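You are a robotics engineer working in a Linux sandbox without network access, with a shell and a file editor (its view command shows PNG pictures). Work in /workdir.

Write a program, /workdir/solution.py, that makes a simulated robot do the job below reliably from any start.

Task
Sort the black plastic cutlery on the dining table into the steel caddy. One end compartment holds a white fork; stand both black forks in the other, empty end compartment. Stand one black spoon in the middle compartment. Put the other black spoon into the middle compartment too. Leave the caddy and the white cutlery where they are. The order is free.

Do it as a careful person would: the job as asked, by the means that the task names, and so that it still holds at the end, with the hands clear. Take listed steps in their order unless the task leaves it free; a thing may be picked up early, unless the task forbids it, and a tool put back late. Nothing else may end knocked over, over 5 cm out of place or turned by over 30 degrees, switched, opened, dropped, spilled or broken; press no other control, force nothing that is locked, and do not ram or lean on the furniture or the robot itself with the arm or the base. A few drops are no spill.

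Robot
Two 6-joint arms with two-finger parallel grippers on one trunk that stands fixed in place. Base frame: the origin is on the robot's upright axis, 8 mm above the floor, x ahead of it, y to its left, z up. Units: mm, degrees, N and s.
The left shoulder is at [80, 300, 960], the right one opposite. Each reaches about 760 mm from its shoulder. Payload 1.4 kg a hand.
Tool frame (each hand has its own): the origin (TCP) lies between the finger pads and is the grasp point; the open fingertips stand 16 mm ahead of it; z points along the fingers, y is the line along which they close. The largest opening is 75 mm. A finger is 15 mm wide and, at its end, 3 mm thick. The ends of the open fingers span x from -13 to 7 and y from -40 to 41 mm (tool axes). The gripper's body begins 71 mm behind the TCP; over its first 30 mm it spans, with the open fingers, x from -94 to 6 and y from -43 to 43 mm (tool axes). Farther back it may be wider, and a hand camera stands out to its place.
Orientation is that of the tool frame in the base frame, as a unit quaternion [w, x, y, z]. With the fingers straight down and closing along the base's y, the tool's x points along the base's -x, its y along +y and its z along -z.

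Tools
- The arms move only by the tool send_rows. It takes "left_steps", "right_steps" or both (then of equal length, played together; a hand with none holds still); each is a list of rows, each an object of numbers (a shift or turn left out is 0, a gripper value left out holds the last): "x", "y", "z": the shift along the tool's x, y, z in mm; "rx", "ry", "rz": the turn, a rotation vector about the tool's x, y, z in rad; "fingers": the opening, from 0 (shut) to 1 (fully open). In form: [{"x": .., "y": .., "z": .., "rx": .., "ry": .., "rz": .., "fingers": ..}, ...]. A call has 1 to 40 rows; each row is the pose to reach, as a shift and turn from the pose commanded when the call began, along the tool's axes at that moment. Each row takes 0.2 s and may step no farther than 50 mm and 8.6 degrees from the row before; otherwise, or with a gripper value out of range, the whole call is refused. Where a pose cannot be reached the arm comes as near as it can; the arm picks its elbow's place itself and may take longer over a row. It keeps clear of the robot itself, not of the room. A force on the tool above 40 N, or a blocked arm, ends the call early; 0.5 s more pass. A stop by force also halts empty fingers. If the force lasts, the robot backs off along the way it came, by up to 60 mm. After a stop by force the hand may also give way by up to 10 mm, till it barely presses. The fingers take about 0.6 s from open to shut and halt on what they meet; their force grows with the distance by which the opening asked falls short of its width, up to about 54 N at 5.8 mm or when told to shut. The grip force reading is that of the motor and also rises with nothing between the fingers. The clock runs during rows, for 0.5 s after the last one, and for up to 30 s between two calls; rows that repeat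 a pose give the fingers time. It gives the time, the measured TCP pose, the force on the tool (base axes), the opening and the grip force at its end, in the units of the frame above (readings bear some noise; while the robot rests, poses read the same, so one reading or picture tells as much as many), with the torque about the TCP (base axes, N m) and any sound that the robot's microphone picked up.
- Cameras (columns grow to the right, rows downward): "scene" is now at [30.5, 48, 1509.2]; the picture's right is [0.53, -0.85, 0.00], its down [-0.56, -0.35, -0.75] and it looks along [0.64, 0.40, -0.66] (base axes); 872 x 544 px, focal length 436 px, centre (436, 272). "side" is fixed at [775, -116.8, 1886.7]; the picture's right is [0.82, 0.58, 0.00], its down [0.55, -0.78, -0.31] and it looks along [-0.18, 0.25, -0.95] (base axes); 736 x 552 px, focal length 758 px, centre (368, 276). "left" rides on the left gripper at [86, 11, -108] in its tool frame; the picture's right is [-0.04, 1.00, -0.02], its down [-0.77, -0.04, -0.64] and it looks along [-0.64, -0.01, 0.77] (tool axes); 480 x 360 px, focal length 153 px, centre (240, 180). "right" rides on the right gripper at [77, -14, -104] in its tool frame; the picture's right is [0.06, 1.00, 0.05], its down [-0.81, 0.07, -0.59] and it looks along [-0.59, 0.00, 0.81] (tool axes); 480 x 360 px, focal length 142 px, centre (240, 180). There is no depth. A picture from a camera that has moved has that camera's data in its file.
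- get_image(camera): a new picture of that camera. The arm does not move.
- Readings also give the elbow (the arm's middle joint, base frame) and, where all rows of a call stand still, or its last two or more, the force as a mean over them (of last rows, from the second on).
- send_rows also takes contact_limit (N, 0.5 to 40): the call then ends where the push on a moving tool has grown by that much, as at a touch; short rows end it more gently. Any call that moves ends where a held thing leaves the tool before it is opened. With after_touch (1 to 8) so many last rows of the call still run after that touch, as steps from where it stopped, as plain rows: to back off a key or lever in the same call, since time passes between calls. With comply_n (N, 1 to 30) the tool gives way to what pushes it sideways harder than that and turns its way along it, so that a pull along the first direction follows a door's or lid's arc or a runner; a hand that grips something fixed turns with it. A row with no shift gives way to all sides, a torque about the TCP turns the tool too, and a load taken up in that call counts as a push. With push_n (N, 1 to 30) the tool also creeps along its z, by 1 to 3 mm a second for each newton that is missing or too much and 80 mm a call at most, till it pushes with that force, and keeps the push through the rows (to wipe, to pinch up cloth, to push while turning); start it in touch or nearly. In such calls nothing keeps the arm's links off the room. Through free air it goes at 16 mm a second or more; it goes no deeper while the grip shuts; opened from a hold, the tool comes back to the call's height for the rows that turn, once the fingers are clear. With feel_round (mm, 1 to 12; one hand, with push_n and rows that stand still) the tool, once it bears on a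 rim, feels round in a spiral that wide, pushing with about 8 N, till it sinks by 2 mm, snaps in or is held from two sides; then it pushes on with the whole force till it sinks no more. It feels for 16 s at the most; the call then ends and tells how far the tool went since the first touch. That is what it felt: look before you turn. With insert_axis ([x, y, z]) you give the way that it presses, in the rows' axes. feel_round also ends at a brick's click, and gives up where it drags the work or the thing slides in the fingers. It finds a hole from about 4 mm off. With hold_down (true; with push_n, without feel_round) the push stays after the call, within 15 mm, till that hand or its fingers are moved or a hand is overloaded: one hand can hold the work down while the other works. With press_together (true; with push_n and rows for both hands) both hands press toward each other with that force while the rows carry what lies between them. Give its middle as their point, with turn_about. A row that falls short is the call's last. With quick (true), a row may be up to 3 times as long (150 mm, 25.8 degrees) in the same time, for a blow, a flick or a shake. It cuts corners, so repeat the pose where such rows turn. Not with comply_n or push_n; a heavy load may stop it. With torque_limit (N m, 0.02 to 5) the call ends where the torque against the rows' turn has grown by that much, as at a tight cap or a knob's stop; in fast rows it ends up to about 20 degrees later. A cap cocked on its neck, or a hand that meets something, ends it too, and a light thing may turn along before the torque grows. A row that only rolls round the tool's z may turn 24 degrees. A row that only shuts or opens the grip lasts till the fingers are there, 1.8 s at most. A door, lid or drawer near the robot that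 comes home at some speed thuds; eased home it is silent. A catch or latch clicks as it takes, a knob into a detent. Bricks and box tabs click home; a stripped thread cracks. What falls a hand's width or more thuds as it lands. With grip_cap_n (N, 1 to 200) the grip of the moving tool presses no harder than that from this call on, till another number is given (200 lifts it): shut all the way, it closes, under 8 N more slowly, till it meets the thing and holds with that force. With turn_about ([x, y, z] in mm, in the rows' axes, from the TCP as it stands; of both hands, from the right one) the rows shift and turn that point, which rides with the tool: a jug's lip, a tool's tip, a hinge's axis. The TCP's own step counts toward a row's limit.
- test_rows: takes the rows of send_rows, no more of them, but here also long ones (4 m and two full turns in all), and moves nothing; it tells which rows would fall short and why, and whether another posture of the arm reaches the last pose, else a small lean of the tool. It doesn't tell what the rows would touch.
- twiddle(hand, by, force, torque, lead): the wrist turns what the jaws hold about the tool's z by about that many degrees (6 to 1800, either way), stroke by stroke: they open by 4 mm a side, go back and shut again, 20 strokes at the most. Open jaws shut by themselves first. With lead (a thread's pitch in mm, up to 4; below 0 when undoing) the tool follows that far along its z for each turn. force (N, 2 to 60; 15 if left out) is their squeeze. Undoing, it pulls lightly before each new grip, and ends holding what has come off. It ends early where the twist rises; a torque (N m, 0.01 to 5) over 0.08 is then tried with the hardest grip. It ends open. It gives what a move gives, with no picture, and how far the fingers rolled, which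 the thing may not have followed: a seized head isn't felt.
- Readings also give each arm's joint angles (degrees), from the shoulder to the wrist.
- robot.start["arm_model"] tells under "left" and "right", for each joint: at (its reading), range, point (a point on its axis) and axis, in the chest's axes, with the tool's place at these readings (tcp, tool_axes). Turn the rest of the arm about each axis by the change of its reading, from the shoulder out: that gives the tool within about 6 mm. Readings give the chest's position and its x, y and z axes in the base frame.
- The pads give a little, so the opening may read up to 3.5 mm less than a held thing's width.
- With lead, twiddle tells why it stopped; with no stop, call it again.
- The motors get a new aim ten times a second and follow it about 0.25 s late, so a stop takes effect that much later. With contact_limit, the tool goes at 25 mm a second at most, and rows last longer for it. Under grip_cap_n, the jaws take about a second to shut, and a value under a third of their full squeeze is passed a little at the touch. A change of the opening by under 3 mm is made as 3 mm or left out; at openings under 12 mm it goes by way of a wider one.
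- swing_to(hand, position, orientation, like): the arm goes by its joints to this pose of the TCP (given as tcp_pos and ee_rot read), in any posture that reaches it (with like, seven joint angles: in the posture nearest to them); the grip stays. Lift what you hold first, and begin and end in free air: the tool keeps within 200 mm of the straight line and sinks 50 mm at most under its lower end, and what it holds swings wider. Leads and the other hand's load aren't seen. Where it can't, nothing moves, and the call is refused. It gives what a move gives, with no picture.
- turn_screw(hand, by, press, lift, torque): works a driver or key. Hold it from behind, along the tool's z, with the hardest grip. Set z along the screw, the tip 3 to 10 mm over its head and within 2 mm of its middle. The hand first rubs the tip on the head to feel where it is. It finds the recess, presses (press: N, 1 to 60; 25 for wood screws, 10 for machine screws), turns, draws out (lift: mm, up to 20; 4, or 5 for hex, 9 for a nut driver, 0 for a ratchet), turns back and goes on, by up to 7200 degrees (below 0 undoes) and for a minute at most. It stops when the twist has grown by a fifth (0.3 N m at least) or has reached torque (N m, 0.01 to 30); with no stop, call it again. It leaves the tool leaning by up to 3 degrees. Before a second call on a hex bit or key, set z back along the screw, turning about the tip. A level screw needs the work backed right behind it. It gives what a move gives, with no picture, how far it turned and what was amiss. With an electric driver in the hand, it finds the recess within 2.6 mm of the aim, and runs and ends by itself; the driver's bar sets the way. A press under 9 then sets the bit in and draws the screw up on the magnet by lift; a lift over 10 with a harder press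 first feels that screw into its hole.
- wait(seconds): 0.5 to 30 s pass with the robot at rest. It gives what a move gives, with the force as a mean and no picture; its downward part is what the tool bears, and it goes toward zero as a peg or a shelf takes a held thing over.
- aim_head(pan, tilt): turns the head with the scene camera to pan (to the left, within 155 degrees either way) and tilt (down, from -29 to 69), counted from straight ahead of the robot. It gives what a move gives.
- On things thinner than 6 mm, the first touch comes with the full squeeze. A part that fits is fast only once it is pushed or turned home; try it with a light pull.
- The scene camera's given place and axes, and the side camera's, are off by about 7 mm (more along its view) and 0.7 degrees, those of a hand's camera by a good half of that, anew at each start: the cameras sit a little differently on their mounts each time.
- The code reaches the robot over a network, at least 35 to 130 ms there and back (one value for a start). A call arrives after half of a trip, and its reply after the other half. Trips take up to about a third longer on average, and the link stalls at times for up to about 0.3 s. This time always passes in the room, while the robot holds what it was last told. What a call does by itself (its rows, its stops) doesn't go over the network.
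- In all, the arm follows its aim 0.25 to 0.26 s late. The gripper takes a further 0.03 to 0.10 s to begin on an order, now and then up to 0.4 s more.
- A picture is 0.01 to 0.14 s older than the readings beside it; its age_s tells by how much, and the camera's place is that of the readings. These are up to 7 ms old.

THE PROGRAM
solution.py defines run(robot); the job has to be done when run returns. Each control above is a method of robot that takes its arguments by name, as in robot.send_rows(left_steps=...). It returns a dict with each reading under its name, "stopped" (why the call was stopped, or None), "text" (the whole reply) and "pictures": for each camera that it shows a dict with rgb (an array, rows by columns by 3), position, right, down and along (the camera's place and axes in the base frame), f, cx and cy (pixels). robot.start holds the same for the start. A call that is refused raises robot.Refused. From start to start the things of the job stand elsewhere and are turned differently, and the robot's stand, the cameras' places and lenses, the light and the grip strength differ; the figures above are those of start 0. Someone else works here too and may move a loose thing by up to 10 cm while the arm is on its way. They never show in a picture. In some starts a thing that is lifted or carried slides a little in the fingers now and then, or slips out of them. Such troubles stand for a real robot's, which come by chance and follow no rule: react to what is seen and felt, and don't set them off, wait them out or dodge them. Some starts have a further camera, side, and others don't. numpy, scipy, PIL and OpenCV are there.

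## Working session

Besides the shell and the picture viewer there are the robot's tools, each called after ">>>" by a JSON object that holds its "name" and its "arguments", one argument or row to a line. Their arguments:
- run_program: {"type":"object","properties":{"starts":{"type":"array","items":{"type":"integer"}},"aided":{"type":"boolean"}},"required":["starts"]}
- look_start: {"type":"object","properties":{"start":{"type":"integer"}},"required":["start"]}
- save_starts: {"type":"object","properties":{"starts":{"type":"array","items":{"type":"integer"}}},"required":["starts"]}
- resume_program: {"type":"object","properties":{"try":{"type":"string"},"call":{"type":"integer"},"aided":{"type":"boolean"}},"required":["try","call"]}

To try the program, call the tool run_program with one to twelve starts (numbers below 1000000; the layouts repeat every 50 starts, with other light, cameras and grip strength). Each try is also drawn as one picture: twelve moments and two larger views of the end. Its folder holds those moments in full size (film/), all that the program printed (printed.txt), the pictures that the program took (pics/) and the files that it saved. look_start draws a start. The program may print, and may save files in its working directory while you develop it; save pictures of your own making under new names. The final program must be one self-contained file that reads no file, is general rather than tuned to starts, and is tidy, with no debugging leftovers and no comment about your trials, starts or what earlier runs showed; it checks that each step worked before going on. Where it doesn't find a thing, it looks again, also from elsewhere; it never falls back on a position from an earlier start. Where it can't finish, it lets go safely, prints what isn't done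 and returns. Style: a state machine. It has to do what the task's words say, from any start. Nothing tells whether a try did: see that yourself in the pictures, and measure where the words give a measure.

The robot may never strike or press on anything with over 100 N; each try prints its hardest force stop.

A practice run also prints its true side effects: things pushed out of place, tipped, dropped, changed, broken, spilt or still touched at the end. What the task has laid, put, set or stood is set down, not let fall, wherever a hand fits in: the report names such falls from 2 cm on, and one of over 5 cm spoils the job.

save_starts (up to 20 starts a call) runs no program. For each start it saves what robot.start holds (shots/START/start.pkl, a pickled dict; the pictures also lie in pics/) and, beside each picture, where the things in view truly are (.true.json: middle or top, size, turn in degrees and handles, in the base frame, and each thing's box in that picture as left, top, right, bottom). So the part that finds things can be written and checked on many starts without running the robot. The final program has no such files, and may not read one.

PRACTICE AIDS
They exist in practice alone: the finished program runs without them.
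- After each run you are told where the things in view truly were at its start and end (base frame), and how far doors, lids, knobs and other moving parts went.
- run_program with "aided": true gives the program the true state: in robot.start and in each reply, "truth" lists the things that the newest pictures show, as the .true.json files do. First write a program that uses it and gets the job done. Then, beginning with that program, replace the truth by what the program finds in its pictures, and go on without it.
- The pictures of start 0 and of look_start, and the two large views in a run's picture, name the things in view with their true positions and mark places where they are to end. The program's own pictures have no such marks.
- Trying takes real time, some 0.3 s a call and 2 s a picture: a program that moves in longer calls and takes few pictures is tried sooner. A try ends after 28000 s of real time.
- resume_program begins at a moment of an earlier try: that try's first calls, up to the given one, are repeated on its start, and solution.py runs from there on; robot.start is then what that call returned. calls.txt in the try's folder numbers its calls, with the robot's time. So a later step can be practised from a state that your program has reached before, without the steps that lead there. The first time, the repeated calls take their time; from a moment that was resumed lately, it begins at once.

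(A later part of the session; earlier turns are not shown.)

```bash
cd /workdir && ls && wc -l parts/*.py && cat build.sh sm.sh lg.sh && cat parts/10_geometry.py parts/20_shapes.py
```

```text
__pycache__
build.sh
dev.py
lg.sh
lib_dev.py
mont.py
parts
pics
runs
shots
sm.sh
solution.py
src
start0
tmp
  171 parts/10_geometry.py
  127 parts/20_shapes.py
  179 parts/30_vision.py
   94 parts/40_belief.py
   98 parts/50_arm.py
  184 parts/60_world.py
  179 parts/70_planner.py
  272 parts/80_sorter.py
   91 parts/99_dev.py
 1395 total
#!/bin/bash
# build.sh dev|final
cd /workdir
if [ "$1" = final ]; then cat parts/[1-8]*.py | grep -v '# DEV$' > solution.py; else cat parts/[1-9]*.py > solution.py; fi
python3 -m py_compile solution.py && wc -l solution.py
#!/bin/bash
# sm.sh NNN : summary of a batch
cd /workdir
for d in $(ls -d runs/$1_start* | sort -V); do n=$(basename $d); echo "--- $n $(bash lg.sh $n END)"; bash lg.sh $n '!!|sound' 200 | uniq -c | head -${2:-12}; bash lg.sh $n 'IN \[.+\]' 200 | tail -1; done
#!/bin/bash
# lg.sh NNN_startS pattern width : compact log lines
sed -E -e 's/  +/ /g' -e 's/\[ /[/g' -e 's/array//g' -e "s/[()']//g" -e 's/\. ?([] ])/\1/g' /workdir/runs/$1/log.txt | grep -E "${2:-.}" | cut -c1-${3:-170}
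"""Sort the black forks and spoons into the steel caddy, handles down.

The head camera finds the caddy and the cutlery. Their outlines are then fitted in every
picture, which refines one estimate of the table, the things and the errors of the arms and
cameras. Each piece is pinched by the sides of its head, turned upright and lowered to the floor
of its compartment. A piece that cannot be taken that way is first laid down in a better place.
The states are the methods of Sorter. Units are mm, degrees and N; poses are 4 x 4 matrices.
"""
import itertools
from dataclasses import dataclass

import cv2
import numpy as np
from scipy import ndimage
from scipy.spatial.transform import Rotation


# ---------------------------------------------------------------- geometry

def shift(x=0.0, y=0.0, z=0.0):
    offset = np.stack(np.broadcast_arrays(x, y, z), -1)
    pose = np.tile(np.eye(4), offset.shape[:-1] + (1, 1))
    pose[..., :3, 3] = offset
    return pose


def spin(axis, degrees):
    angle = np.radians(degrees)
    i, j = {"x": (1, 2), "y": (2, 0), "z": (0, 1)}[axis]
    pose = np.tile(np.eye(4), np.shape(angle) + (1, 1))
    pose[..., i, i] = pose[..., j, j] = np.cos(angle)
    pose[..., j, i] = np.sin(angle)
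    pose[..., i, j] = -np.sin(angle)
    return pose


def enlarge(scale):
    return np.diag([scale, scale, scale, 1.0])


def from_six(six):
    """Pose from a shift and a rotation vector in degrees."""
    pose = shift(*six[:3])
    pose[:3, :3] = cv2.Rodrigues(np.radians(np.asarray(six[3:], float)))[0]
    return pose


def to_six(pose):
    return np.r_[pose[:3, 3], Rotation.from_matrix(pose[:3, :3]).as_rotvec(degrees=True)]


def between(start, goal):
    """The goal pose in the frame of the start pose."""
    return np.linalg.inv(start) @ goal


def steps_apart(start, goal, length, angle):
    """How many steps of this length and angle lie between two poses."""
    step = to_six(between(start, goal))
    return max(norm(step[:3]) / length, norm(step[3:]) / angle)


def apply(pose, points):
    return np.asarray(points) @ np.swapaxes(pose[..., :3, :3], -1, -2) + pose[..., None, :3, 3]


def place(pose, balls):
    """Like apply, for rows of x, y, z and radius."""
    points = apply(pose, balls[..., :3])
    return np.concatenate([points, np.broadcast_to(balls[..., 3:], points.shape[:-1] + (1,))], -1)


def norm(v):
    return np.linalg.norm(v, axis=-1)


def unit(v):
    return v / np.maximum(norm(v), 1e-9)[..., None]


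def wrap(degrees):
    return (degrees + 180.0) % 360.0 - 180.0


def bearing(v):
    return np.degrees(np.arctan2(v[1], v[0]))


def combinations(*values):
    """One array per argument, which together list all combinations."""
    return np.array(list(itertools.product(*values)), float).T


def resample(corners, step):
    """Evenly spaced rows along a polyline; the first three columns set the distance."""
    corners = np.asarray(corners, float)
    run = np.r_[0, np.cumsum(norm(np.diff(corners[:, :3], axis=0)))]
    at = np.linspace(0, run[-1], int(np.ceil(run[-1] / step)) + 1)
    return np.stack([np.interp(at, run, column) for column in corners.T], -1)


def box_distance(points, low, high):
    outside = np.maximum(np.asarray(low) - points, points - np.asarray(high))
    return norm(np.maximum(outside, 0)) + np.minimum(outside.max(-1), 0)


def segment_distance(points, a, b):
    share = np.clip((points - a) @ (b - a) / ((b - a) @ (b - a)), 0, 1)
    return norm(points - a - share[..., None] * (b - a))


def prism_distance(sideways, above):
    """Distance to an upright prism, from the distances to its outline and to its top."""
    return box_distance(np.stack([sideways, above], -1), -np.inf, 0.0)


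class Kinematics:
    """One arm: yaw, three parallel pitch joints, a side bend and a roll."""
    OFFSET, UPPER, FORE, FORE_SKEW, WRIST = 20.0, 264.0, 252.2, -13.77, 74.0
    TOOL = np.array([44.0, 0.0, 166.3])
    JOINT_STIFFNESS = 80000.0  # N mm / rad, at the shoulder and the elbow

    def __init__(self, model, chest):
        self.sign = np.sign(model["axis"][0][2])
        self.root = np.array([*model["point"][0][:2], model["point"][1][2]]) + chest
        ends = np.array([self.joints(side) for side in np.array(model["range"]).T])
        self.low, self.high = ends.min(0), ends.max(0)
        self.low[2] = 12.0 - self.FORE_SKEW  # keep the elbow bent

    def joints(self, reading):
        q, s = reading, self.sign
        return np.array([s * q[0], q[1], q[3], q[4], s * (q[5] - 90.0), s * q[6]])

    def chain(self, joints):
        """Frames at the shoulder, the elbow, the two wrist joints and the tool."""
        q = np.moveaxis(np.asarray(joints, float), -1, 0)
        shoulder = shift(*self.root) @ spin("z", q[0]) @ shift(x=self.OFFSET)
        elbow = shoulder @ spin("y", q[1]) @ shift(z=self.UPPER)
        wrist = elbow @ spin("y", q[2] + self.FORE_SKEW) @ shift(z=self.FORE)
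        hand = wrist @ spin("y", q[3] - self.FORE_SKEW) @ shift(z=self.WRIST)
        return shoulder, elbow, wrist, hand, hand @ spin("x", q[4]) @ spin("z", q[5]) @ shift(*self.TOOL)

    def forward(self, joints):
        return self.chain(joints)[-1]

    def inverse(self, pose):
        """Joint angles for tool poses, regardless of the limits; NaN where out of reach."""
        hand = pose[..., :3, 3] - pose[..., :3, :3] @ self.TOOL - self.root
        yaw = np.arctan2(hand[..., 1], hand[..., 0])
        local = spin("z", -np.degrees(yaw)) @ pose
        bend = np.arcsin(np.clip(-local[..., 1, 2], -1, 1))
        pitch = np.arctan2(local[..., 0, 2], local[..., 2, 2]) % (2 * np.pi)
        roll = np.arctan2(local[..., 1, 0], local[..., 1, 1])
        out = norm(hand[..., :2]) - self.OFFSET - self.WRIST * np.sin(pitch)
        up = hand[..., 2] - self.WRIST * np.cos(pitch)
        cosine = (out ** 2 + up ** 2 - self.UPPER ** 2 - self.FORE ** 2) / (2 * self.UPPER * self.FORE)
        fold = np.arccos(np.where(np.abs(cosine) <= 1, cosine, np.nan))
        shoulder = np.arctan2(out, up) - np.arctan2(self.FORE * np.sin(fold), self.UPPER + self.FORE * cosine)
        elbow = fold - np.radians(self.FORE_SKEW)
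        return np.degrees(np.stack([yaw, shoulder, elbow, pitch - shoulder - elbow, bend, roll], -1))

    def slack(self, joints):
        """Degrees left to the nearest joint limit; negative where the arm cannot go."""
        return np.nan_to_num(np.minimum(joints - self.low, self.high - joints).min(-1), nan=-180.0)

    def give(self, joints):
        """How far the tool yields to an upward push, in mm per N."""
        shoulder, elbow, _, _, tool = self.chain(joints)
        return sum(norm(tool[:2, 3] - joint[:2, 3]) ** 2 for joint in (shoulder, elbow)) / self.JOINT_STIFFNESS


# ---------------------------------------------------------------- shapes, at scale 1
# A "part" is a convex body given by balls, as rows of x, y, z and radius.

@dataclass
class Outline:
    """Points on the border of a dark thing, with directions along it and out of it."""
    points: np.ndarray
    along: np.ndarray
    out: np.ndarray

    @classmethod
    def of_ring(cls, points):
        along = unit(np.roll(points, -1, 0) - np.roll(points, 1, 0))
        return cls(points, along, np.cross(along, [0, 0, 1]))

    def __getitem__(self, keep):
        return Outline(self.points[keep], self.along[keep], self.out[keep])

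    def __add__(self, other):
        return Outline(*(np.vstack(pair) for pair in zip(vars(self).values(), vars(other).values())))


class Cutlery:
    """A kind of piece as it lies: x runs from the handle to the head, z up from the table."""

    def __init__(self, name, head, solid_to, x, half_width, height):
        self.name, self.head, self.solid_to = name, head, solid_to
        self.profile = np.array([x, half_width, height], float)
        self.end, self.tip = x[-1], np.array([x[0], 0, 3.0])
        side = self.side(np.r_[x[:2], np.arange(x[2], self.end, 4.0)])
        ring = Outline.of_ring(np.vstack([side * [1, -1, 1], side[::-1]]))
        self.outline = ring[ring.points[:, 0] < solid_to + 18]
        x, radius, z = self.side(np.linspace(-self.end + 4, self.end - 6, 14)).T
        self.spine = np.c_[x, 0 * x, z, radius]

    def side(self, x):
        """Rows of x, half width and height."""
        return np.stack([np.interp(x, self.profile[0], row) for row in self.profile], -1)

    def silhouette(self, x, y):
        """How much of the table the piece covers at these points; tines cover about half."""
        inside = (np.abs(y) < self.side(x)[..., 1]) & (np.abs(x) < self.end)
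        return inside * np.where(x > self.solid_to, np.interp(x, [self.solid_to, self.end + 1], [0.65, 0.3]), 1.0)


FORK = Cutlery("fork", head=50.0, solid_to=47.0,
               x=[-80.5, -78.5, -74, -68, -46, -22, -2, 12, 18, 21.5, 25.5, 29.5, 33.5, 38, 46, 62, 80.5],
               half_width=[2.5, 5, 6.1, 6.5, 6, 5, 4.1, 4.1, 4.5, 5.4, 7.7, 9.5, 10.7, 11.7, 12.1, 11.3, 9.7],
               height=[1.3, 1.3, 1.5, 2, 4.3, 7.7, 10.2, 10.2, 9, 7.8, 6.2, 4.4, 2.8, 1.8, 1.8, 5.5, 11])
SPOON = Cutlery("spoon", head=51.0, solid_to=76.7,
                x=[-76.7, -75, -71, -64, -51, -31, -11, 5, 17, 21, 25, 29, 33, 41, 49, 57, 65, 73, 76.7],
                half_width=[2.5, 4.4, 5.9, 6.4, 6.3, 5.4, 4.4, 3.7, 3.9, 4.5, 6.2, 9.8, 13, 15.9, 16.9, 15.8,
                            13.1, 7.9, 2],
                height=[1.3, 1.3, 1.5, 2, 3.5, 6.8, 9.6, 10.6, 10.3, 10.3, 10.3, 10.5, 11, 11.5, 11.5, 11.5,
                        11.5, 11.5, 11.5])


class Caddy:
    """Its frame lies on the table under its middle, with x toward the white fork's end."""
    HALF, CORNER, HEIGHT, BAND = np.array([90.0, 44.0]), 22.0, 122.0, 4.0
    FLOOR, WALL, CELL, HALF_CELL = 9.5, 5.0, 57.5, 26.5
    MIDDLE = {SPOON: 0.0, FORK: -CELL}

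    @classmethod
    def sideways(cls, points):
        """Distance from the outer wall, seen from above."""
        core = cls.HALF - cls.CORNER
        return box_distance(points[..., :2], -core, core) - cls.CORNER

    @classmethod
    def room(cls, points, middle):
        """How far points lie inside the compartment around this x."""
        return np.minimum(-cls.sideways(points) - cls.WALL, cls.HALF_CELL - np.abs(points[..., 0] - middle))

    @classmethod
    def ring(cls, z):
        angle = np.radians(np.arange(1, 362, 4))
        way = np.c_[np.cos(angle), np.sin(angle)]
        flat = np.sign(way) * (cls.HALF - cls.CORNER) + cls.CORNER * way
        return resample(np.c_[flat, np.full(len(flat), z)], 8.0)[:-1]

    @classmethod
    def part(cls):
        return np.pad(np.vstack([cls.ring(0.0), cls.ring(cls.HEIGHT)]), ((0, 0), (0, 1)))

    @classmethod
    def outline(cls, eye):
        """The borders of the black rim and foot, as seen from a point in the caddy's frame."""
        top, band, foot = (Outline.of_ring(cls.ring(z)) for z in (cls.HEIGHT, cls.HEIGHT - cls.BAND, 0.0))
        facing = np.sum(foot.out * unit(eye - foot.points), -1)
        return top[facing <= 0] + band[facing > 0] + foot[facing > 0.1]


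class Gripper:
    """The hand in its tool frame."""
    OPENING = 75.0
    PAD = shift(-2.0, 0.0, 8.0)
    FINGER = resample([(7, -70, 26), (7, -45, 22), (7, -10, 7), (7, 16, 3), (-5, 16, 3), (-16, 4, 5),
                       (-36, -25, 14), (-60, -40, 20), (-94, -54, 26), (-94, -70, 26), (7, -70, 26)], 11.0)
    BODY = np.vstack([resample([(6, -43, z, 3), (6, 43, z, 3), (-94, 43, z, 3), (-94, -43, z, 3), (6, -43, z, 3)], 31.0)
                      for z in (-71, -101)])
    WRIST = resample([(-44, 0, -110, 32), (-44, 0, -166, 40)], 30.0)

    @classmethod
    def tips(cls, opening):
        return np.array([(x, y, 16.0) for x in (7, -5) for y in (-opening / 2 - 3, opening / 2 + 3)])

    @classmethod
    def parts(cls, opening):
        x, z, thickness = cls.FINGER.T
        fingers = [np.vstack([np.c_[x, side * (opening / 2 + share * thickness), z, 0 * x] for share in (0, 1)])
                   for side in (1, -1)]
        return [*fingers, cls.BODY, cls.WRIST]

    @classmethod
    def outline(cls, opening):
        """The fingers' ends as the hand's own camera sees them."""
        edges = []
        for mirror in np.array([(1, 1, 1), (1, -1, 1)]):
            for corners, step, out in (([(7, 2.9, 14), (7, 7.2, -10), (7, 19.6, -40)], 5.0, (0, 1, 0)),
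                                       ([(-7.1, 0, 12), (-14.3, 0, 4), (-33, 0, -25)], 6.0, (0, -1, 0)),
                                       ([(7, 1, 16), (7, 2, 16)], 0.5, (0, 0, 1))):
                points = (resample(corners, step) + [0, opening / 2, 0]) * mirror
                edges.append(Outline(points, unit(np.gradient(points, axis=0)), 0 * points + out * mirror))
        return sum(edges[1:], edges[0])
```

```bash
cd /workdir && cat parts/30_vision.py parts/40_belief.py
```

```text
# ---------------------------------------------------------------- pictures

class View:
    """One picture; `given` is the camera's pose as it was read, `pose` the best estimate."""

    def __init__(self, name, picture):
        self.name, self.rgb, self.f = name, picture["rgb"].astype(np.float32), picture["f"]
        self.centre = np.array([picture["cx"], picture["cy"]]) - 0.5
        self.gray = cv2.GaussianBlur(self.rgb.mean(2), (0, 0), 0.7)
        self.light = np.log(self.gray + 0.15 * np.percentile(self.gray, 90) + 1.0).astype(np.float32)
        u, _, vt = np.linalg.svd(np.c_[picture["right"], picture["down"], picture["along"]])
        self.given = shift(*picture["position"])
        self.given[:3, :3] = u @ vt
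        self.pose = self.given

    def depth(self, points):
        return (points - self.pose[:3, 3]) @ self.pose[:3, 2]

    def project(self, points, pose=None):
        pose = self.pose if pose is None else pose
        local = (points - pose[:3, 3]) @ pose[:3, :3]
        return self.centre + self.f * local[..., :2] / np.maximum(local[..., 2:], 5.0)

    def normals(self, outline, pose):
        """Directions out of an outline, in the picture."""
        pixels, along, out = (self.project(apply(pose, outline.points + step))
                              for step in (0, outline.along, outline.out))
        normals = unit(along - pixels)[:, ::-1] * [1, -1]
        return normals * np.sign(np.sum(normals * (out - pixels), -1))[:, None]

    def on_plane(self, pixels, z):
        rays = np.c_[(pixels - self.centre) / self.f, np.ones(len(pixels))] @ self.pose[:3, :3].T
        return self.pose[:3, 3] + rays * (z - self.pose[2, 3]) / np.minimum(rays[:, 2:], -0.05)

    def sample(self, pixels, image, outside=np.nan):
        pixels = pixels.astype(np.float32)
        return cv2.remap(image, pixels[..., 0], pixels[..., 1], cv2.INTER_LINEAR,
                         borderMode=cv2.BORDER_CONSTANT, borderValue=(outside,) * 3)

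    def mask(self, parts, margin=3):
        """1 where the convex parts (rows of x, y, z and radius) appear, else 0."""
        mask = np.zeros(self.gray.shape, np.float32)
        angle = np.radians(np.arange(0, 360, 45))
        for part in parts:
            part = part[self.depth(part[:, :3]) > 20]
            if len(part):
                radius = margin + self.f * part[:, 3] / self.depth(part[:, :3])
                rims = self.project(part[:, :3])[:, None] + radius[:, None, None] * np.c_[np.cos(angle), np.sin(angle)]
                cv2.fillConvexPoly(mask, cv2.convexHull(np.round(rims).astype(np.int32).reshape(-1, 2)), 1.0)
        return mask

    def contrast(self, pixels, normals):
        """How much lighter it is just outside these border points than just inside."""
        inner, outer = (self.sample(pixels + step * normals, self.light) for step in (-1.5, 2.0))
        return np.nan_to_num(outer - inner)

    def edges(self, pixels, normals, reach):
        """Offset and strength of the nearby edge along each normal; a black one counts more than a shadow's."""
        steps = np.arange(-reach - 2, reach + 2.1, 0.5)
        lines = pixels[:, None] + steps[:, None] * normals[:, None]
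        ratio, rise = (np.nan_to_num(profile[:, 3:] - profile[:, :-3])
                       for profile in (self.sample(lines, self.light), self.sample(lines, self.gray)))
        steps, rows = (steps[3:] + steps[:-3]) / 2, np.arange(len(pixels))
        chosen = np.argmax(ratio * np.exp(-0.5 * (steps / reach) ** 2), 1)
        best = np.argmax(rise * (np.abs(steps - steps[chosen, None] - 0.25) < 1), 1).clip(1, len(steps) - 2)
        before, peak, after = (rise[rows, best + k] for k in (-1, 0, 1))
        fine = np.clip(0.5 * (before - after) / np.minimum(before - 2 * peak + after, -1e-6), -0.5, 0.5)
        return steps[best] + 0.5 * fine, ratio[rows, chosen]


class TopView:
    """A picture redrawn as the table seen from above."""
    STEP, SIZE = 2.0, 600

    def __init__(self, view, middle, z, hidden):
        self.corner = np.asarray(middle[:2]) - self.STEP * self.SIZE / 2
        x, y = np.meshgrid(*(self.corner[k] + self.STEP * np.arange(self.SIZE) for k in (0, 1)))
        self.points = np.stack([x, y, np.full_like(x, z)], -1)
        pixels = view.project(self.points)
        steep = unit(view.pose[:3, 3] - self.points)[..., 2] > 0.4
        self.seen = (view.sample(pixels, hidden, 1.0) < 0.5) & steep & (view.depth(self.points) > 20)
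        self.gray = view.sample(pixels, view.rgb, 0.0).mean(2)
        nearest = ndimage.distance_transform_edt(~self.seen, return_distances=False, return_indices=True)
        ground = cv2.medianBlur(np.round(self.gray[tuple(nearest)]).astype(np.uint8), 45).astype(np.float32)
        self.dark = self.seen * (ground - self.gray) / (ground + 5.0)
        around = ground[self.seen & (norm(self.points[..., :2] - middle[:2]) < 300)]
        self.lightness = ground / (np.percentile(around, 75) + 1.0 if around.size else np.inf)

    def lookup(self, image, points):
        cells = (points[..., :2] - self.corner) / self.STEP
        return ndimage.map_coordinates(image, [cells[..., 1], cells[..., 0]], order=1, mode="nearest")

    def distance(self, region):
        """Signed distance to a region."""
        return self.STEP * (ndimage.distance_transform_edt(~region) - ndimage.distance_transform_edt(region))

    def free_space(self, known):
        """Distances to the border of the bare table and to the clutter on it, apart from known things."""
        smooth = ndimage.gaussian_gradient_magnitude(np.log(self.gray + 10.0), 1.5) < 0.03
        labels, _ = ndimage.label(ndimage.binary_opening(self.seen & (smooth | known) & (self.lightness > 0.6),
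                                                         iterations=5))
        bare = labels == 1 + np.argmax(np.bincount(labels.ravel(), minlength=2)[1:])
        table = np.zeros(bare.shape, np.uint8)
        if bare.any():
            cv2.fillConvexPoly(table, cv2.convexHull(cv2.findNonZero(bare.astype(np.uint8))), 1)
        clutter = ndimage.binary_erosion(table, iterations=8) & self.seen & ~smooth & ~known & (self.dark < 0.15)
        return -self.distance(bare), self.distance(ndimage.binary_closing(clutter, iterations=4))


def find_caddy(view, table, hidden):
    """The black-topped box in the picture as (x, y, yaw, scale), or None."""
    best, best_score = None, 0.3
    for level in np.percentile(view.gray, 90) * np.array([0.1, 0.14, 0.2, 0.27, 0.35, 0.45]):
        black = ((view.gray < level) & (hidden == 0)).astype(np.uint8)
        black = cv2.morphologyEx(black, cv2.MORPH_OPEN, cv2.getStructuringElement(cv2.MORPH_ELLIPSE, (7, 7)))
        black = cv2.morphologyEx(black, cv2.MORPH_CLOSE, np.ones((5, 5), np.uint8))
        for blob in cv2.findContours(black, cv2.RETR_LIST, cv2.CHAIN_APPROX_SIMPLE)[0]:
            scale = 1.0
            for _ in range(3):
                flat = view.on_plane(blob[:, 0], table + scale * (Caddy.HEIGHT - 2))[:, :2].astype(np.float32)
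                middle, sides, yaw = cv2.minAreaRect(flat)
                scale = np.clip(sum(sides) / (2 * Caddy.HALF.sum()), 0.7, 1.4)
            if not (0.7 < scale < 1.4 and 1.5 * min(sides) < max(sides) < 2.8 * min(sides)):
                continue
            yaw += 90.0 * (sides[0] < sides[1])
            pose = shift(*middle, table) @ spin("z", yaw)
            rim = Outline.of_ring(Caddy.ring(Caddy.HEIGHT - 2))
            rings = scale * np.array([rim.points - 10 * rim.out, rim.points + 9 * rim.out])
            inner, outer = view.sample(view.project(apply(pose, rings)), view.gray)
            fill = cv2.contourArea(flat) / (sides[0] * sides[1])
            score = fill * np.nan_to_num((outer - inner) / (outer + 15.0)).mean()
            if score > best_score:
                best, best_score = (*middle, yaw, scale), score
    return best


def find_bars(top, scale):
    """Poses of thin dark bars on the light table, the clearest first."""
    dark = np.clip(top.dark, 0, 0.5) * (top.lightness > 0.4)
    grid = np.stack(np.meshgrid(*[np.arange(-40, 41) * top.STEP / scale] * 2), -1)
    yaws = np.arange(0, 180, 5.0)
    scores = []
    for yaw in yaws:
        x, y = np.abs(np.moveaxis(grid @ spin("z", yaw)[:2, :2], -1, 0))
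        bar, beside = (x < 70) & (y < 5), (x < 70) & (y > 11) & (y < 18)
        scores.append(cv2.filter2D(dark, -1, (bar / bar.sum() - beside / beside.sum()).astype(np.float32)))
    scores = np.array(scores)
    peaks = np.argwhere((scores > 0.12) & (scores == ndimage.maximum_filter(scores, (5, 15, 15), mode="wrap")))
    peaks = sorted(peaks, key=lambda peak: -scores[tuple(peak)])[:30]
    return [shift(*top.points[row, column, :2]) @ spin("z", yaws[k]) for k, row, column in peaks]


def find_pieces(top, scale):
    """The black pieces that lie on the table, each as (kind, (x, y, yaw), score), the clearest first."""
    x, y = np.meshgrid(np.arange(-136, 137, 2.0), np.arange(-32, 33, 1.0))
    window = np.stack([x, y, 0 * x], -1) * scale
    inner = (slice(10, -10), slice(22, -22))
    patterns = {kind: cv2.GaussianBlur(kind.silhouette(x, y).astype(np.float32), (0, 0), 0.8, sigmaY=1.6)[inner]
                for kind in (FORK, SPOON)}
    matches = []
    for bar in find_bars(top, scale):
        trials = []
        for pose in bar @ spin("z", np.add.outer([0, 180], np.arange(-6, 7, 2)).ravel()):
            crop = np.maximum(top.lookup(top.dark, apply(pose, window)), 0)
            for kind, pattern in patterns.items():
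                likeness = cv2.matchTemplate(crop, pattern, cv2.TM_CCOEFF_NORMED)
                _, score, _, (column, row) = cv2.minMaxLoc(likeness)
                trials.append((score, kind, pose @ shift(2 * (column - 22) * scale, (row - 10) * scale)))
        matches.append(max(trials, key=lambda trial: trial[0]))
    pieces, spines = [], []
    for score, kind, pose in sorted(matches, key=lambda match: -match[0]):
        spine = apply(pose, kind.spine[:, :3] * scale)
        repeated = any(np.mean(segment_distance(spine, other[0], other[-1]) < 9) > 0.4 for other in spines)
        if score > 0.65 and not repeated:
            spines.append(spine)
            pieces.append((kind, (*pose[:2, 3], bearing(pose[:, 0])), score))
    return pieces


# ---------------------------------------------------------------- estimation

class Belief:
    """One Gaussian estimate of everything that is uncertain, kept in named blocks.

    A model is a function without arguments that predicts a measurement from the belief.
    """

    def __init__(self):
        self.mean, self.covariance, self.blocks = np.zeros(0), np.zeros((0, 0)), {}
        self.random = np.random.default_rng(0)

    def __getitem__(self, name):
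        return self.mean[self.blocks[name]]

    def reset(self, name, mean, spread):
        if name not in self.blocks:
            self.blocks[name] = len(self.mean) + np.arange(len(spread))
            self.mean, self.covariance = (np.pad(a, (0, len(spread))) for a in (self.mean, self.covariance))
        block = self.blocks[name]
        self.mean[block] = mean
        self.covariance[block] = self.covariance[:, block] = 0.0
        self.loosen(name, spread)

    def add(self, name, step):
        self.mean[self.blocks[name]] += step

    def loosen(self, name, spread):
        self.covariance[self.blocks[name], self.blocks[name]] += np.square(spread)

    def fade(self, name, share, spread):
        """Keep only a share of what is known about a block whose mean is zero in the long run."""
        block = self.blocks[name]
        self.mean[block] *= share
        self.covariance[block] *= share
        self.covariance[:, block] *= share
        self.loosen(name, np.sqrt(1 - share ** 2) * np.asarray(spread))

    def predict(self, model, mean):
        kept, self.mean = self.mean, mean
        value, self.mean = model(), kept
        return value

    def slopes(self, model, mean):
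        value = self.predict(model, mean)
        return np.stack([(self.predict(model, mean + step) - value) / 1e-4 for step in 1e-4 * np.eye(len(mean))], -1)

    def weigh(self, slopes, error, noise):
        """The mean and covariance after a measurement, and how surprising it is."""
        weight = np.linalg.inv(slopes @ self.covariance @ slopes.T + noise)
        gain = self.covariance @ slopes.T @ weight
        step, rest = gain @ error, np.eye(len(self.mean)) - gain @ slopes
        covariance = rest @ self.covariance @ rest.T + gain @ noise @ gain.T
        return self.mean + step, covariance, step @ slopes.T @ weight @ error

    def measure(self, model, value, spread):
        """Take in one number, unless it contradicts the belief."""
        mean, covariance, surprise = self.weigh(self.slopes(model, self.mean)[None], [value - model()],
                                                np.array([[spread ** 2]]))
        if surprise < 16:
            self.mean, self.covariance = mean, covariance
        return surprise < 16

    def search(self, view, pixels, normals, slopes):
        """The plausible mean that gives an outline the best contrast."""
        values, vectors = np.linalg.eigh(self.covariance)
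        root = vectors * np.sqrt(np.maximum(values, 0))
        ways = root @ np.linalg.svd(slopes.reshape(-1, len(root)) @ root, full_matrices=False)[2][:6].T
        best = np.zeros((1, 6))
        for count, spread in ((8000, 1.4), (3000, 0.4), (2000, 0.15), (1000, 0.05)):
            trials = np.vstack([best, self.random.choice(best, count) + self.random.normal(0, spread, (count, 6))])
            moved = pixels + np.moveaxis(slopes @ ways @ trials.T, -1, 0)
            score = 80 * view.contrast(moved, normals).clip(-0.1, 0.7).mean(1) - 0.5 * np.sum(trials ** 2, 1)
            best = trials[np.argsort(-score)[:25]]
        return self.mean + ways @ best[0]

    def fit(self, view, model, normals):
        """Take in an outline, whose pixels the model gives; returns the share of it that was found, or 0."""
        mean = self.search(view, model(), normals, self.slopes(model, self.mean))
        slopes = np.einsum("ni,nid->nd", normals, self.slopes(model, mean))
        shared = 0.3 ** 2 * normals @ normals.T + 0.4 ** 2  # errors that all edges of a picture have in common
        for reach in (4, 3, 2, 2):
            offsets, strengths = view.edges(self.predict(model, mean), normals, reach)
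            trust = np.clip(strengths / 0.2, 1e-3, 1) ** 2 / (1 + (offsets / (0.4 * reach)) ** 2) ** 2
            mean, covariance, surprise = self.weigh(slopes, offsets + slopes @ (mean - self.mean),
                                                    shared + np.diag(0.8 ** 2 / trust))
        share = np.mean((strengths > 0.1) & (np.abs(offsets) < 1.4))
        self.last = (len(normals), share, surprise, offsets, strengths, self.predict(model, mean))  # DEV
        if share < 0.6 or surprise > 30:
            return 0.0
        self.mean, self.covariance = mean, covariance
        return share
```

```bash
cd /workdir && cat parts/50_arm.py parts/60_world.py
```

```text
# ---------------------------------------------------------------- arms

class Setback(Exception):
    """A step did not work out."""


class Arm(Kinematics):
    """Moves one arm. Its `reading` is the tool's pose by the motors, `tool()` the true pose."""
    PLAY = [1.2, 1.2, 1.2, 0.25, 0.25, 0.25]  # the error that changes with the posture
    ROW_KEYS = ("x", "y", "z", "rx", "ry", "rz")

    def __init__(self, robot, name, belief):
        super().__init__(robot.start["arm_model"][name], np.array(robot.start["chest position"]))
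        self.robot, self.name, self.belief = robot, name, belief
        for block, spread in (("joints", [1.5] * 6), ("base", [3, 3, 3, 0.4, 0.4, 0.4]), ("play", self.PLAY),
                              ("mount", [2.5, 2.5, 5, 0.3, 0.3, 0.3])):
            belief.reset((name, block), 0.0, spread)
        self.read(robot.start)
        self.command = self.reading
        self.camera = between(self.reading, View(name, robot.start["pictures"][name]).given)

    def read(self, reply):
        self.reading = shift(*reply[f"{self.name}_tcp_pos"])
        self.reading[:3, :3] = Rotation.from_quat(np.roll(reply[f"{self.name}_ee_rot"], -1)).as_matrix()
        self.angles = self.joints(reply[f"{self.name}_joint angles"])
        self.rest = between(self.forward(self.angles), self.reading)
        self.opening = reply[f"{self.name}_width"]

    def base(self):
        return shift(*self.root) @ from_six(self.belief[self.name, "base"]) @ shift(*-self.root)

    def tool_at(self, angles):
        return self.base() @ self.forward(angles + self.belief[self.name, "joints"])

    def angles_for(self, poses):
        return self.inverse(between(self.base(), poses)) - self.belief[self.name, "joints"]

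    def tool(self):
        return self.tool_at(self.angles) @ self.rest @ from_six(self.belief[self.name, "play"])

    def hand_parts(self, opening):
        """The gripper with its camera, in the tool frame."""
        return [*Gripper.parts(opening), resample([(-15, 0, -120, 14), (*self.camera[:3, 3], 22)], 25.0)]

    def parts(self):
        """The whole arm as it stands, with the hand's camera last."""
        joints = [np.r_[frame[:3, 3], radius] for frame, radius in zip(self.chain(self.angles), (60, 65, 50, 45))]
        links = [np.array(pair) for pair in zip(joints, joints[1:])]
        return links + [place(self.tool(), part) for part in self.hand_parts(self.opening)]

    def send(self, poses, opening=None):
        """Command one pose after the other, in the motors' terms."""
        for first in range(0, len(poses), 40):
            rows, before = [], self.reading
            for pose in poses[first:first + 40]:
                step = to_six(between(self.command, pose))
                rows.append(dict(zip(self.ROW_KEYS, np.r_[step[:3], np.radians(step[3:])].tolist())))
                if opening is not None:
                    rows[-1]["fingers"] = float(min(opening / Gripper.OPENING, 1.0))
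            reply = self.robot.send_rows(**{f"{self.name}_steps": rows})
            self.read(reply)
            self.command = pose
            self.belief.fade((self.name, "play"), np.exp(-steps_apart(before, self.reading, 300, 60)), self.PLAY)
            if reply["stopped"] or steps_apart(self.command, self.reading, 50, 10) > 1:
                self.command = self.reading
                raise Setback(reply["stopped"] or f"the {self.name} arm did not arrive")

    def follow(self, path, opening=None):
        """Move along a dense list of joint angles."""
        poses = self.forward(path)
        run = np.cumsum([0.0] + [steps_apart(a, b, 32, 7) for a, b in zip(poses, poses[1:])])
        at = np.linspace(0, run[-1], int(run[-1]) + 2)[1:]
        self.send(self.forward(np.stack([np.interp(at, run, joint) for joint in path.T], -1)), opening)

    def move(self, goal, speed=100.0):
        """Move the true tool straight to the goal, allowing for how it now trails its command."""
        step = to_six(between(self.command, self.reading @ between(self.tool(), goal)
                              @ between(self.reading, self.command)))
        count = int(max(norm(step[:3]) / (0.2 * speed), norm(step[3:]) / 5)) + 1
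        self.send([self.command @ from_six(step * row / count) for row in range(1, count + 1)])

    def settle(self, goal, tolerance):
        """Correct the command until the tool rests at the goal despite friction; the height matters less."""
        self.move(goal)
        for _ in range(4):
            level = shift(z=np.clip(self.tool()[2, 3] - goal[2, 3], -7, 7)) @ goal
            if steps_apart(self.tool(), level, tolerance, 1.2) < 1:
                break
            self.move(level)

    def held_up(self):
        """Whether the tool stays farther above its command than friction accounts for."""
        return self.reading[2, 3] - self.command[2, 3] > 8 + 3 * self.give(self.angles)

    def set_opening(self, opening):
        self.send([self.command] * 2, opening)


# ---------------------------------------------------------------- the world

@dataclass(frozen=True)
class Piece:
    kind: Cutlery
    number: int


@dataclass
class Grip:
    """A way to hold a piece; `pose` is the tool's in the piece's frame."""
    arm: Arm
    piece: Piece
    pose: np.ndarray
    width: float


class World:
    """What is known about the table and the things on it, and how pictures add to that."""
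    PLATFORM = (-70, -405, 0), (155, 405, 893)

    def __init__(self, robot):
        self.robot, self.belief = robot, Belief()
        self.belief.reset("table", [765.0, 1.0], [45.0, 0.07])  # any dining table's height; the things' scale
        self.belief.reset(("scene", "mount"), 0.0, [5, 5, 8, 0.5, 0.5, 0.5])
        self.arms = {name: Arm(robot, name, self.belief) for name in ("left", "right")}
        self.lying = []
        self.standing = {FORK: [], SPOON: []}  # the two sides of each one's head, in the caddy's frame
        self.held = None
        self.top = self.bare = self.clutter = None

    @property
    def table(self):
        return self.belief["table"][0]

    @property
    def scale(self):
        return self.belief["table"][1]

    def pose(self, thing):
        """The pose of "caddy", of "held" or of a lying piece."""
        if thing == "held":
            return self.held.arm.tool() @ self.in_hand()
        x, y, yaw = self.belief[thing]
        return shift(x, y, self.table) @ spin("z", yaw)

    def frame(self, thing):
        return self.pose(thing) @ enlarge(self.scale)

    def in_hand(self):
        """The held piece's pose in the tool frame."""
        return Gripper.PAD @ from_six(self.belief["held"]) @ np.linalg.inv(self.held.pose @ Gripper.PAD)

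    def spine(self, piece):
        return place(self.pose(piece), piece.kind.spine * self.scale)

    def missing(self, kind):
        """How many of the two pieces of a kind are neither in the caddy nor seen on the table."""
        return 2 - len(self.standing[kind]) - sum(piece.kind is kind for piece in self.lying)

    def take(self, grip):
        self.lying.remove(grip.piece)
        self.held = grip
        self.belief.reset("held", 0.0, [3, 0.7, 2, 4, 3, 3])

    def stand(self):
        """Note where the held piece stands in the caddy."""
        kind = self.held.piece.kind
        head = kind.side(kind.head + 8) * [[1, 0.8, 0.7], [1, -0.8, 0.7]]
        self.standing[kind].append(apply(between(self.frame("caddy"), self.frame("held")), head)[:, :2])

    def clearance(self, balls, but=None):
        """The least gap between each set of balls and anything that stands on or by the table."""
        points, scale = balls[..., :3], self.scale
        local = apply(np.linalg.inv(self.frame("caddy")), points)
        flat = local[..., :2]
        prisms = [(scale * Caddy.sideways(flat), Caddy.HEIGHT),
                  (scale * box_distance(flat, (Caddy.CELL - 15, -55), (Caddy.CELL + 15, 55)), 168.0),
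                  (self.top.lookup(self.clutter, points).clip(-3), 30.0)]
        prisms += [(scale * (segment_distance(flat, *head) - 8), Caddy.FLOOR + 1.95 * kind.end)
                   for kind, heads in self.standing.items() for head in heads]
        for spine in (self.spine(piece) for piece in self.lying if piece != but):
            prisms += [(segment_distance(points[..., :2], a[:2], b[:2]) - a[3], 12.0)
                       for a, b in (spine[[0, -1]], spine[[-3, -4]])]
        gaps = [prism_distance(sideways, scale * (local[..., 2] - height)) for sideways, height in prisms]
        return (np.min(gaps + [box_distance(points, *self.PLATFORM)], 0) - balls[..., 3]).min(-1)

    def camera(self, view):
        arm = self.arms.get(view.name)
        return (arm.tool() @ arm.camera if arm else view.given) @ from_six(self.belief[view.name, "mount"])

    def look(self, camera):
        view = View(camera, self.robot.get_image(camera=camera)["pictures"][camera])
        view.pose = self.camera(view)
        return view

    def hidden(self, view, but=None):
        """Where in a picture the arms, the held piece and the caddy are in the way."""
        parts = [part for arm in self.arms.values() for part in arm.parts()[:-1 if arm.name == view.name else None]]
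        if self.held and but != "held":
            parts.append(place(self.pose("held"), self.held.piece.kind.spine * self.scale))
        if but != "caddy":
            parts.append(place(self.frame("caddy"), Caddy.part()))
        return view.mask(parts)

    def fit(self, view, frame, outline, hidden):
        """How well the picture shows the outline near where it is expected; None if that is out of sight."""
        points = apply(frame(), outline.points)
        outline = outline[(view.sample(view.project(points)[None], hidden, 1.0)[0] == 0) & (view.depth(points) > 25)]
        if len(outline.points) < max(16, 0.25 * len(points)):
            return None
        found = self.belief.fit(view, lambda: view.project(apply(frame(), outline.points), self.camera(view)),
                                view.normals(outline, frame()))
        view.pose = self.camera(view)
        return found

    def see(self, view, thing):
        if thing == "caddy":
            outline = Caddy.outline(between(self.frame(thing), view.pose)[:3, 3])
        else:
            outline = (self.held.piece if thing == "held" else thing).kind.outline
        return self.fit(view, lambda: self.frame(thing), outline, self.hidden(view, but=thing))

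    def see_fingers(self, view):
        arm = self.arms[view.name]
        return self.fit(view, arm.tool, Gripper.outline(arm.opening), view.mask([]))

    def see_held(self, view):
        """Follow the held piece, which may have slid a little or much in the fingers."""
        for slide in ([1.5, 0.2, 1, 1, 2, 1], [6, 0.5, 4, 5, 12, 4]):
            self.belief.loosen("held", slide)
            if self.see(view, "held"):
                return True
        return False

    def locate_caddy(self, view):
        """Find the caddy where it was, or else anywhere, and then also which end holds the white fork."""
        if "caddy" in self.belief.blocks and self.see(view, "caddy"):
            return True
        found = find_caddy(view, self.table, self.hidden(view, but="caddy"))
        if found is None:
            return False
        self.belief.reset("caddy", found[:3], [100, 100, 5])
        rim = apply(self.frame("caddy"), [[0, 0, Caddy.HEIGHT]])
        self.anchor(view, "caddy", Caddy.HEIGHT, view.project(rim)[0])
        if not self.see(view, "caddy"):
            return False
        x, y = combinations(np.arange(36, 82, 1.5), np.arange(-38, 39, 1.5))
        opening = np.c_[x, y, 0 * x + Caddy.HEIGHT]
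        opening = opening[Caddy.sideways(opening) < -6]
        ends = view.sample(view.project(apply(self.frame("caddy"), [opening, opening * [-1, 1, 1]])), view.gray, 0.0)
        self.ends = np.percentile(ends, 98, axis=1)  # DEV
        if np.argmax(np.percentile(ends, 98, axis=1)) == 1:
            self.belief.add("caddy", [0, 0, 180])
        return True

    def anchor(self, view, thing, height, pixel):
        """Tie a newly found thing to the ray on which it was found."""
        for k in (0, 1):
            self.belief.measure(lambda: view.project(apply(self.frame(thing), [[0, 0, height]]),
                                                     self.camera(view))[0, k], pixel[k], 3.0)

    def locate_pieces(self, view):
        """Add the black pieces that the picture shows on the table to the known ones."""
        top = TopView(view, self.belief["caddy"], self.table + 6, self.hidden(view))
        self.scores = []  # DEV
        for kind, pose, score in find_pieces(top, self.scale):
            unused = [piece for piece in (Piece(kind, 0), Piece(kind, 1)) if piece not in self.lying]
            if not unused or any(norm(self.belief[piece][:2] - pose[:2]) < 15 for piece in self.lying):
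                continue
            self.belief.reset(unused[0], pose, [100, 100, 3])
            self.anchor(view, unused[0], 6, view.project(np.r_[pose[:2], top.points[0, 0, 2]]))
            if score + (self.see(view, unused[0]) or 0) > 1.5:
                self.lying.append(unused[0])
            self.scores.append((kind, pose, score, unused[0] in self.lying, self.belief.last))  # DEV
        return top

    def map_table(self, top):
        known = np.zeros(top.seen.shape, bool)
        for ball in (ball for piece in self.lying for ball in self.spine(piece)):
            known |= norm(top.points[..., :2] - ball[:2]) < ball[3] + 22
        self.top, (self.bare, self.clutter) = top, top.free_space(known)
```

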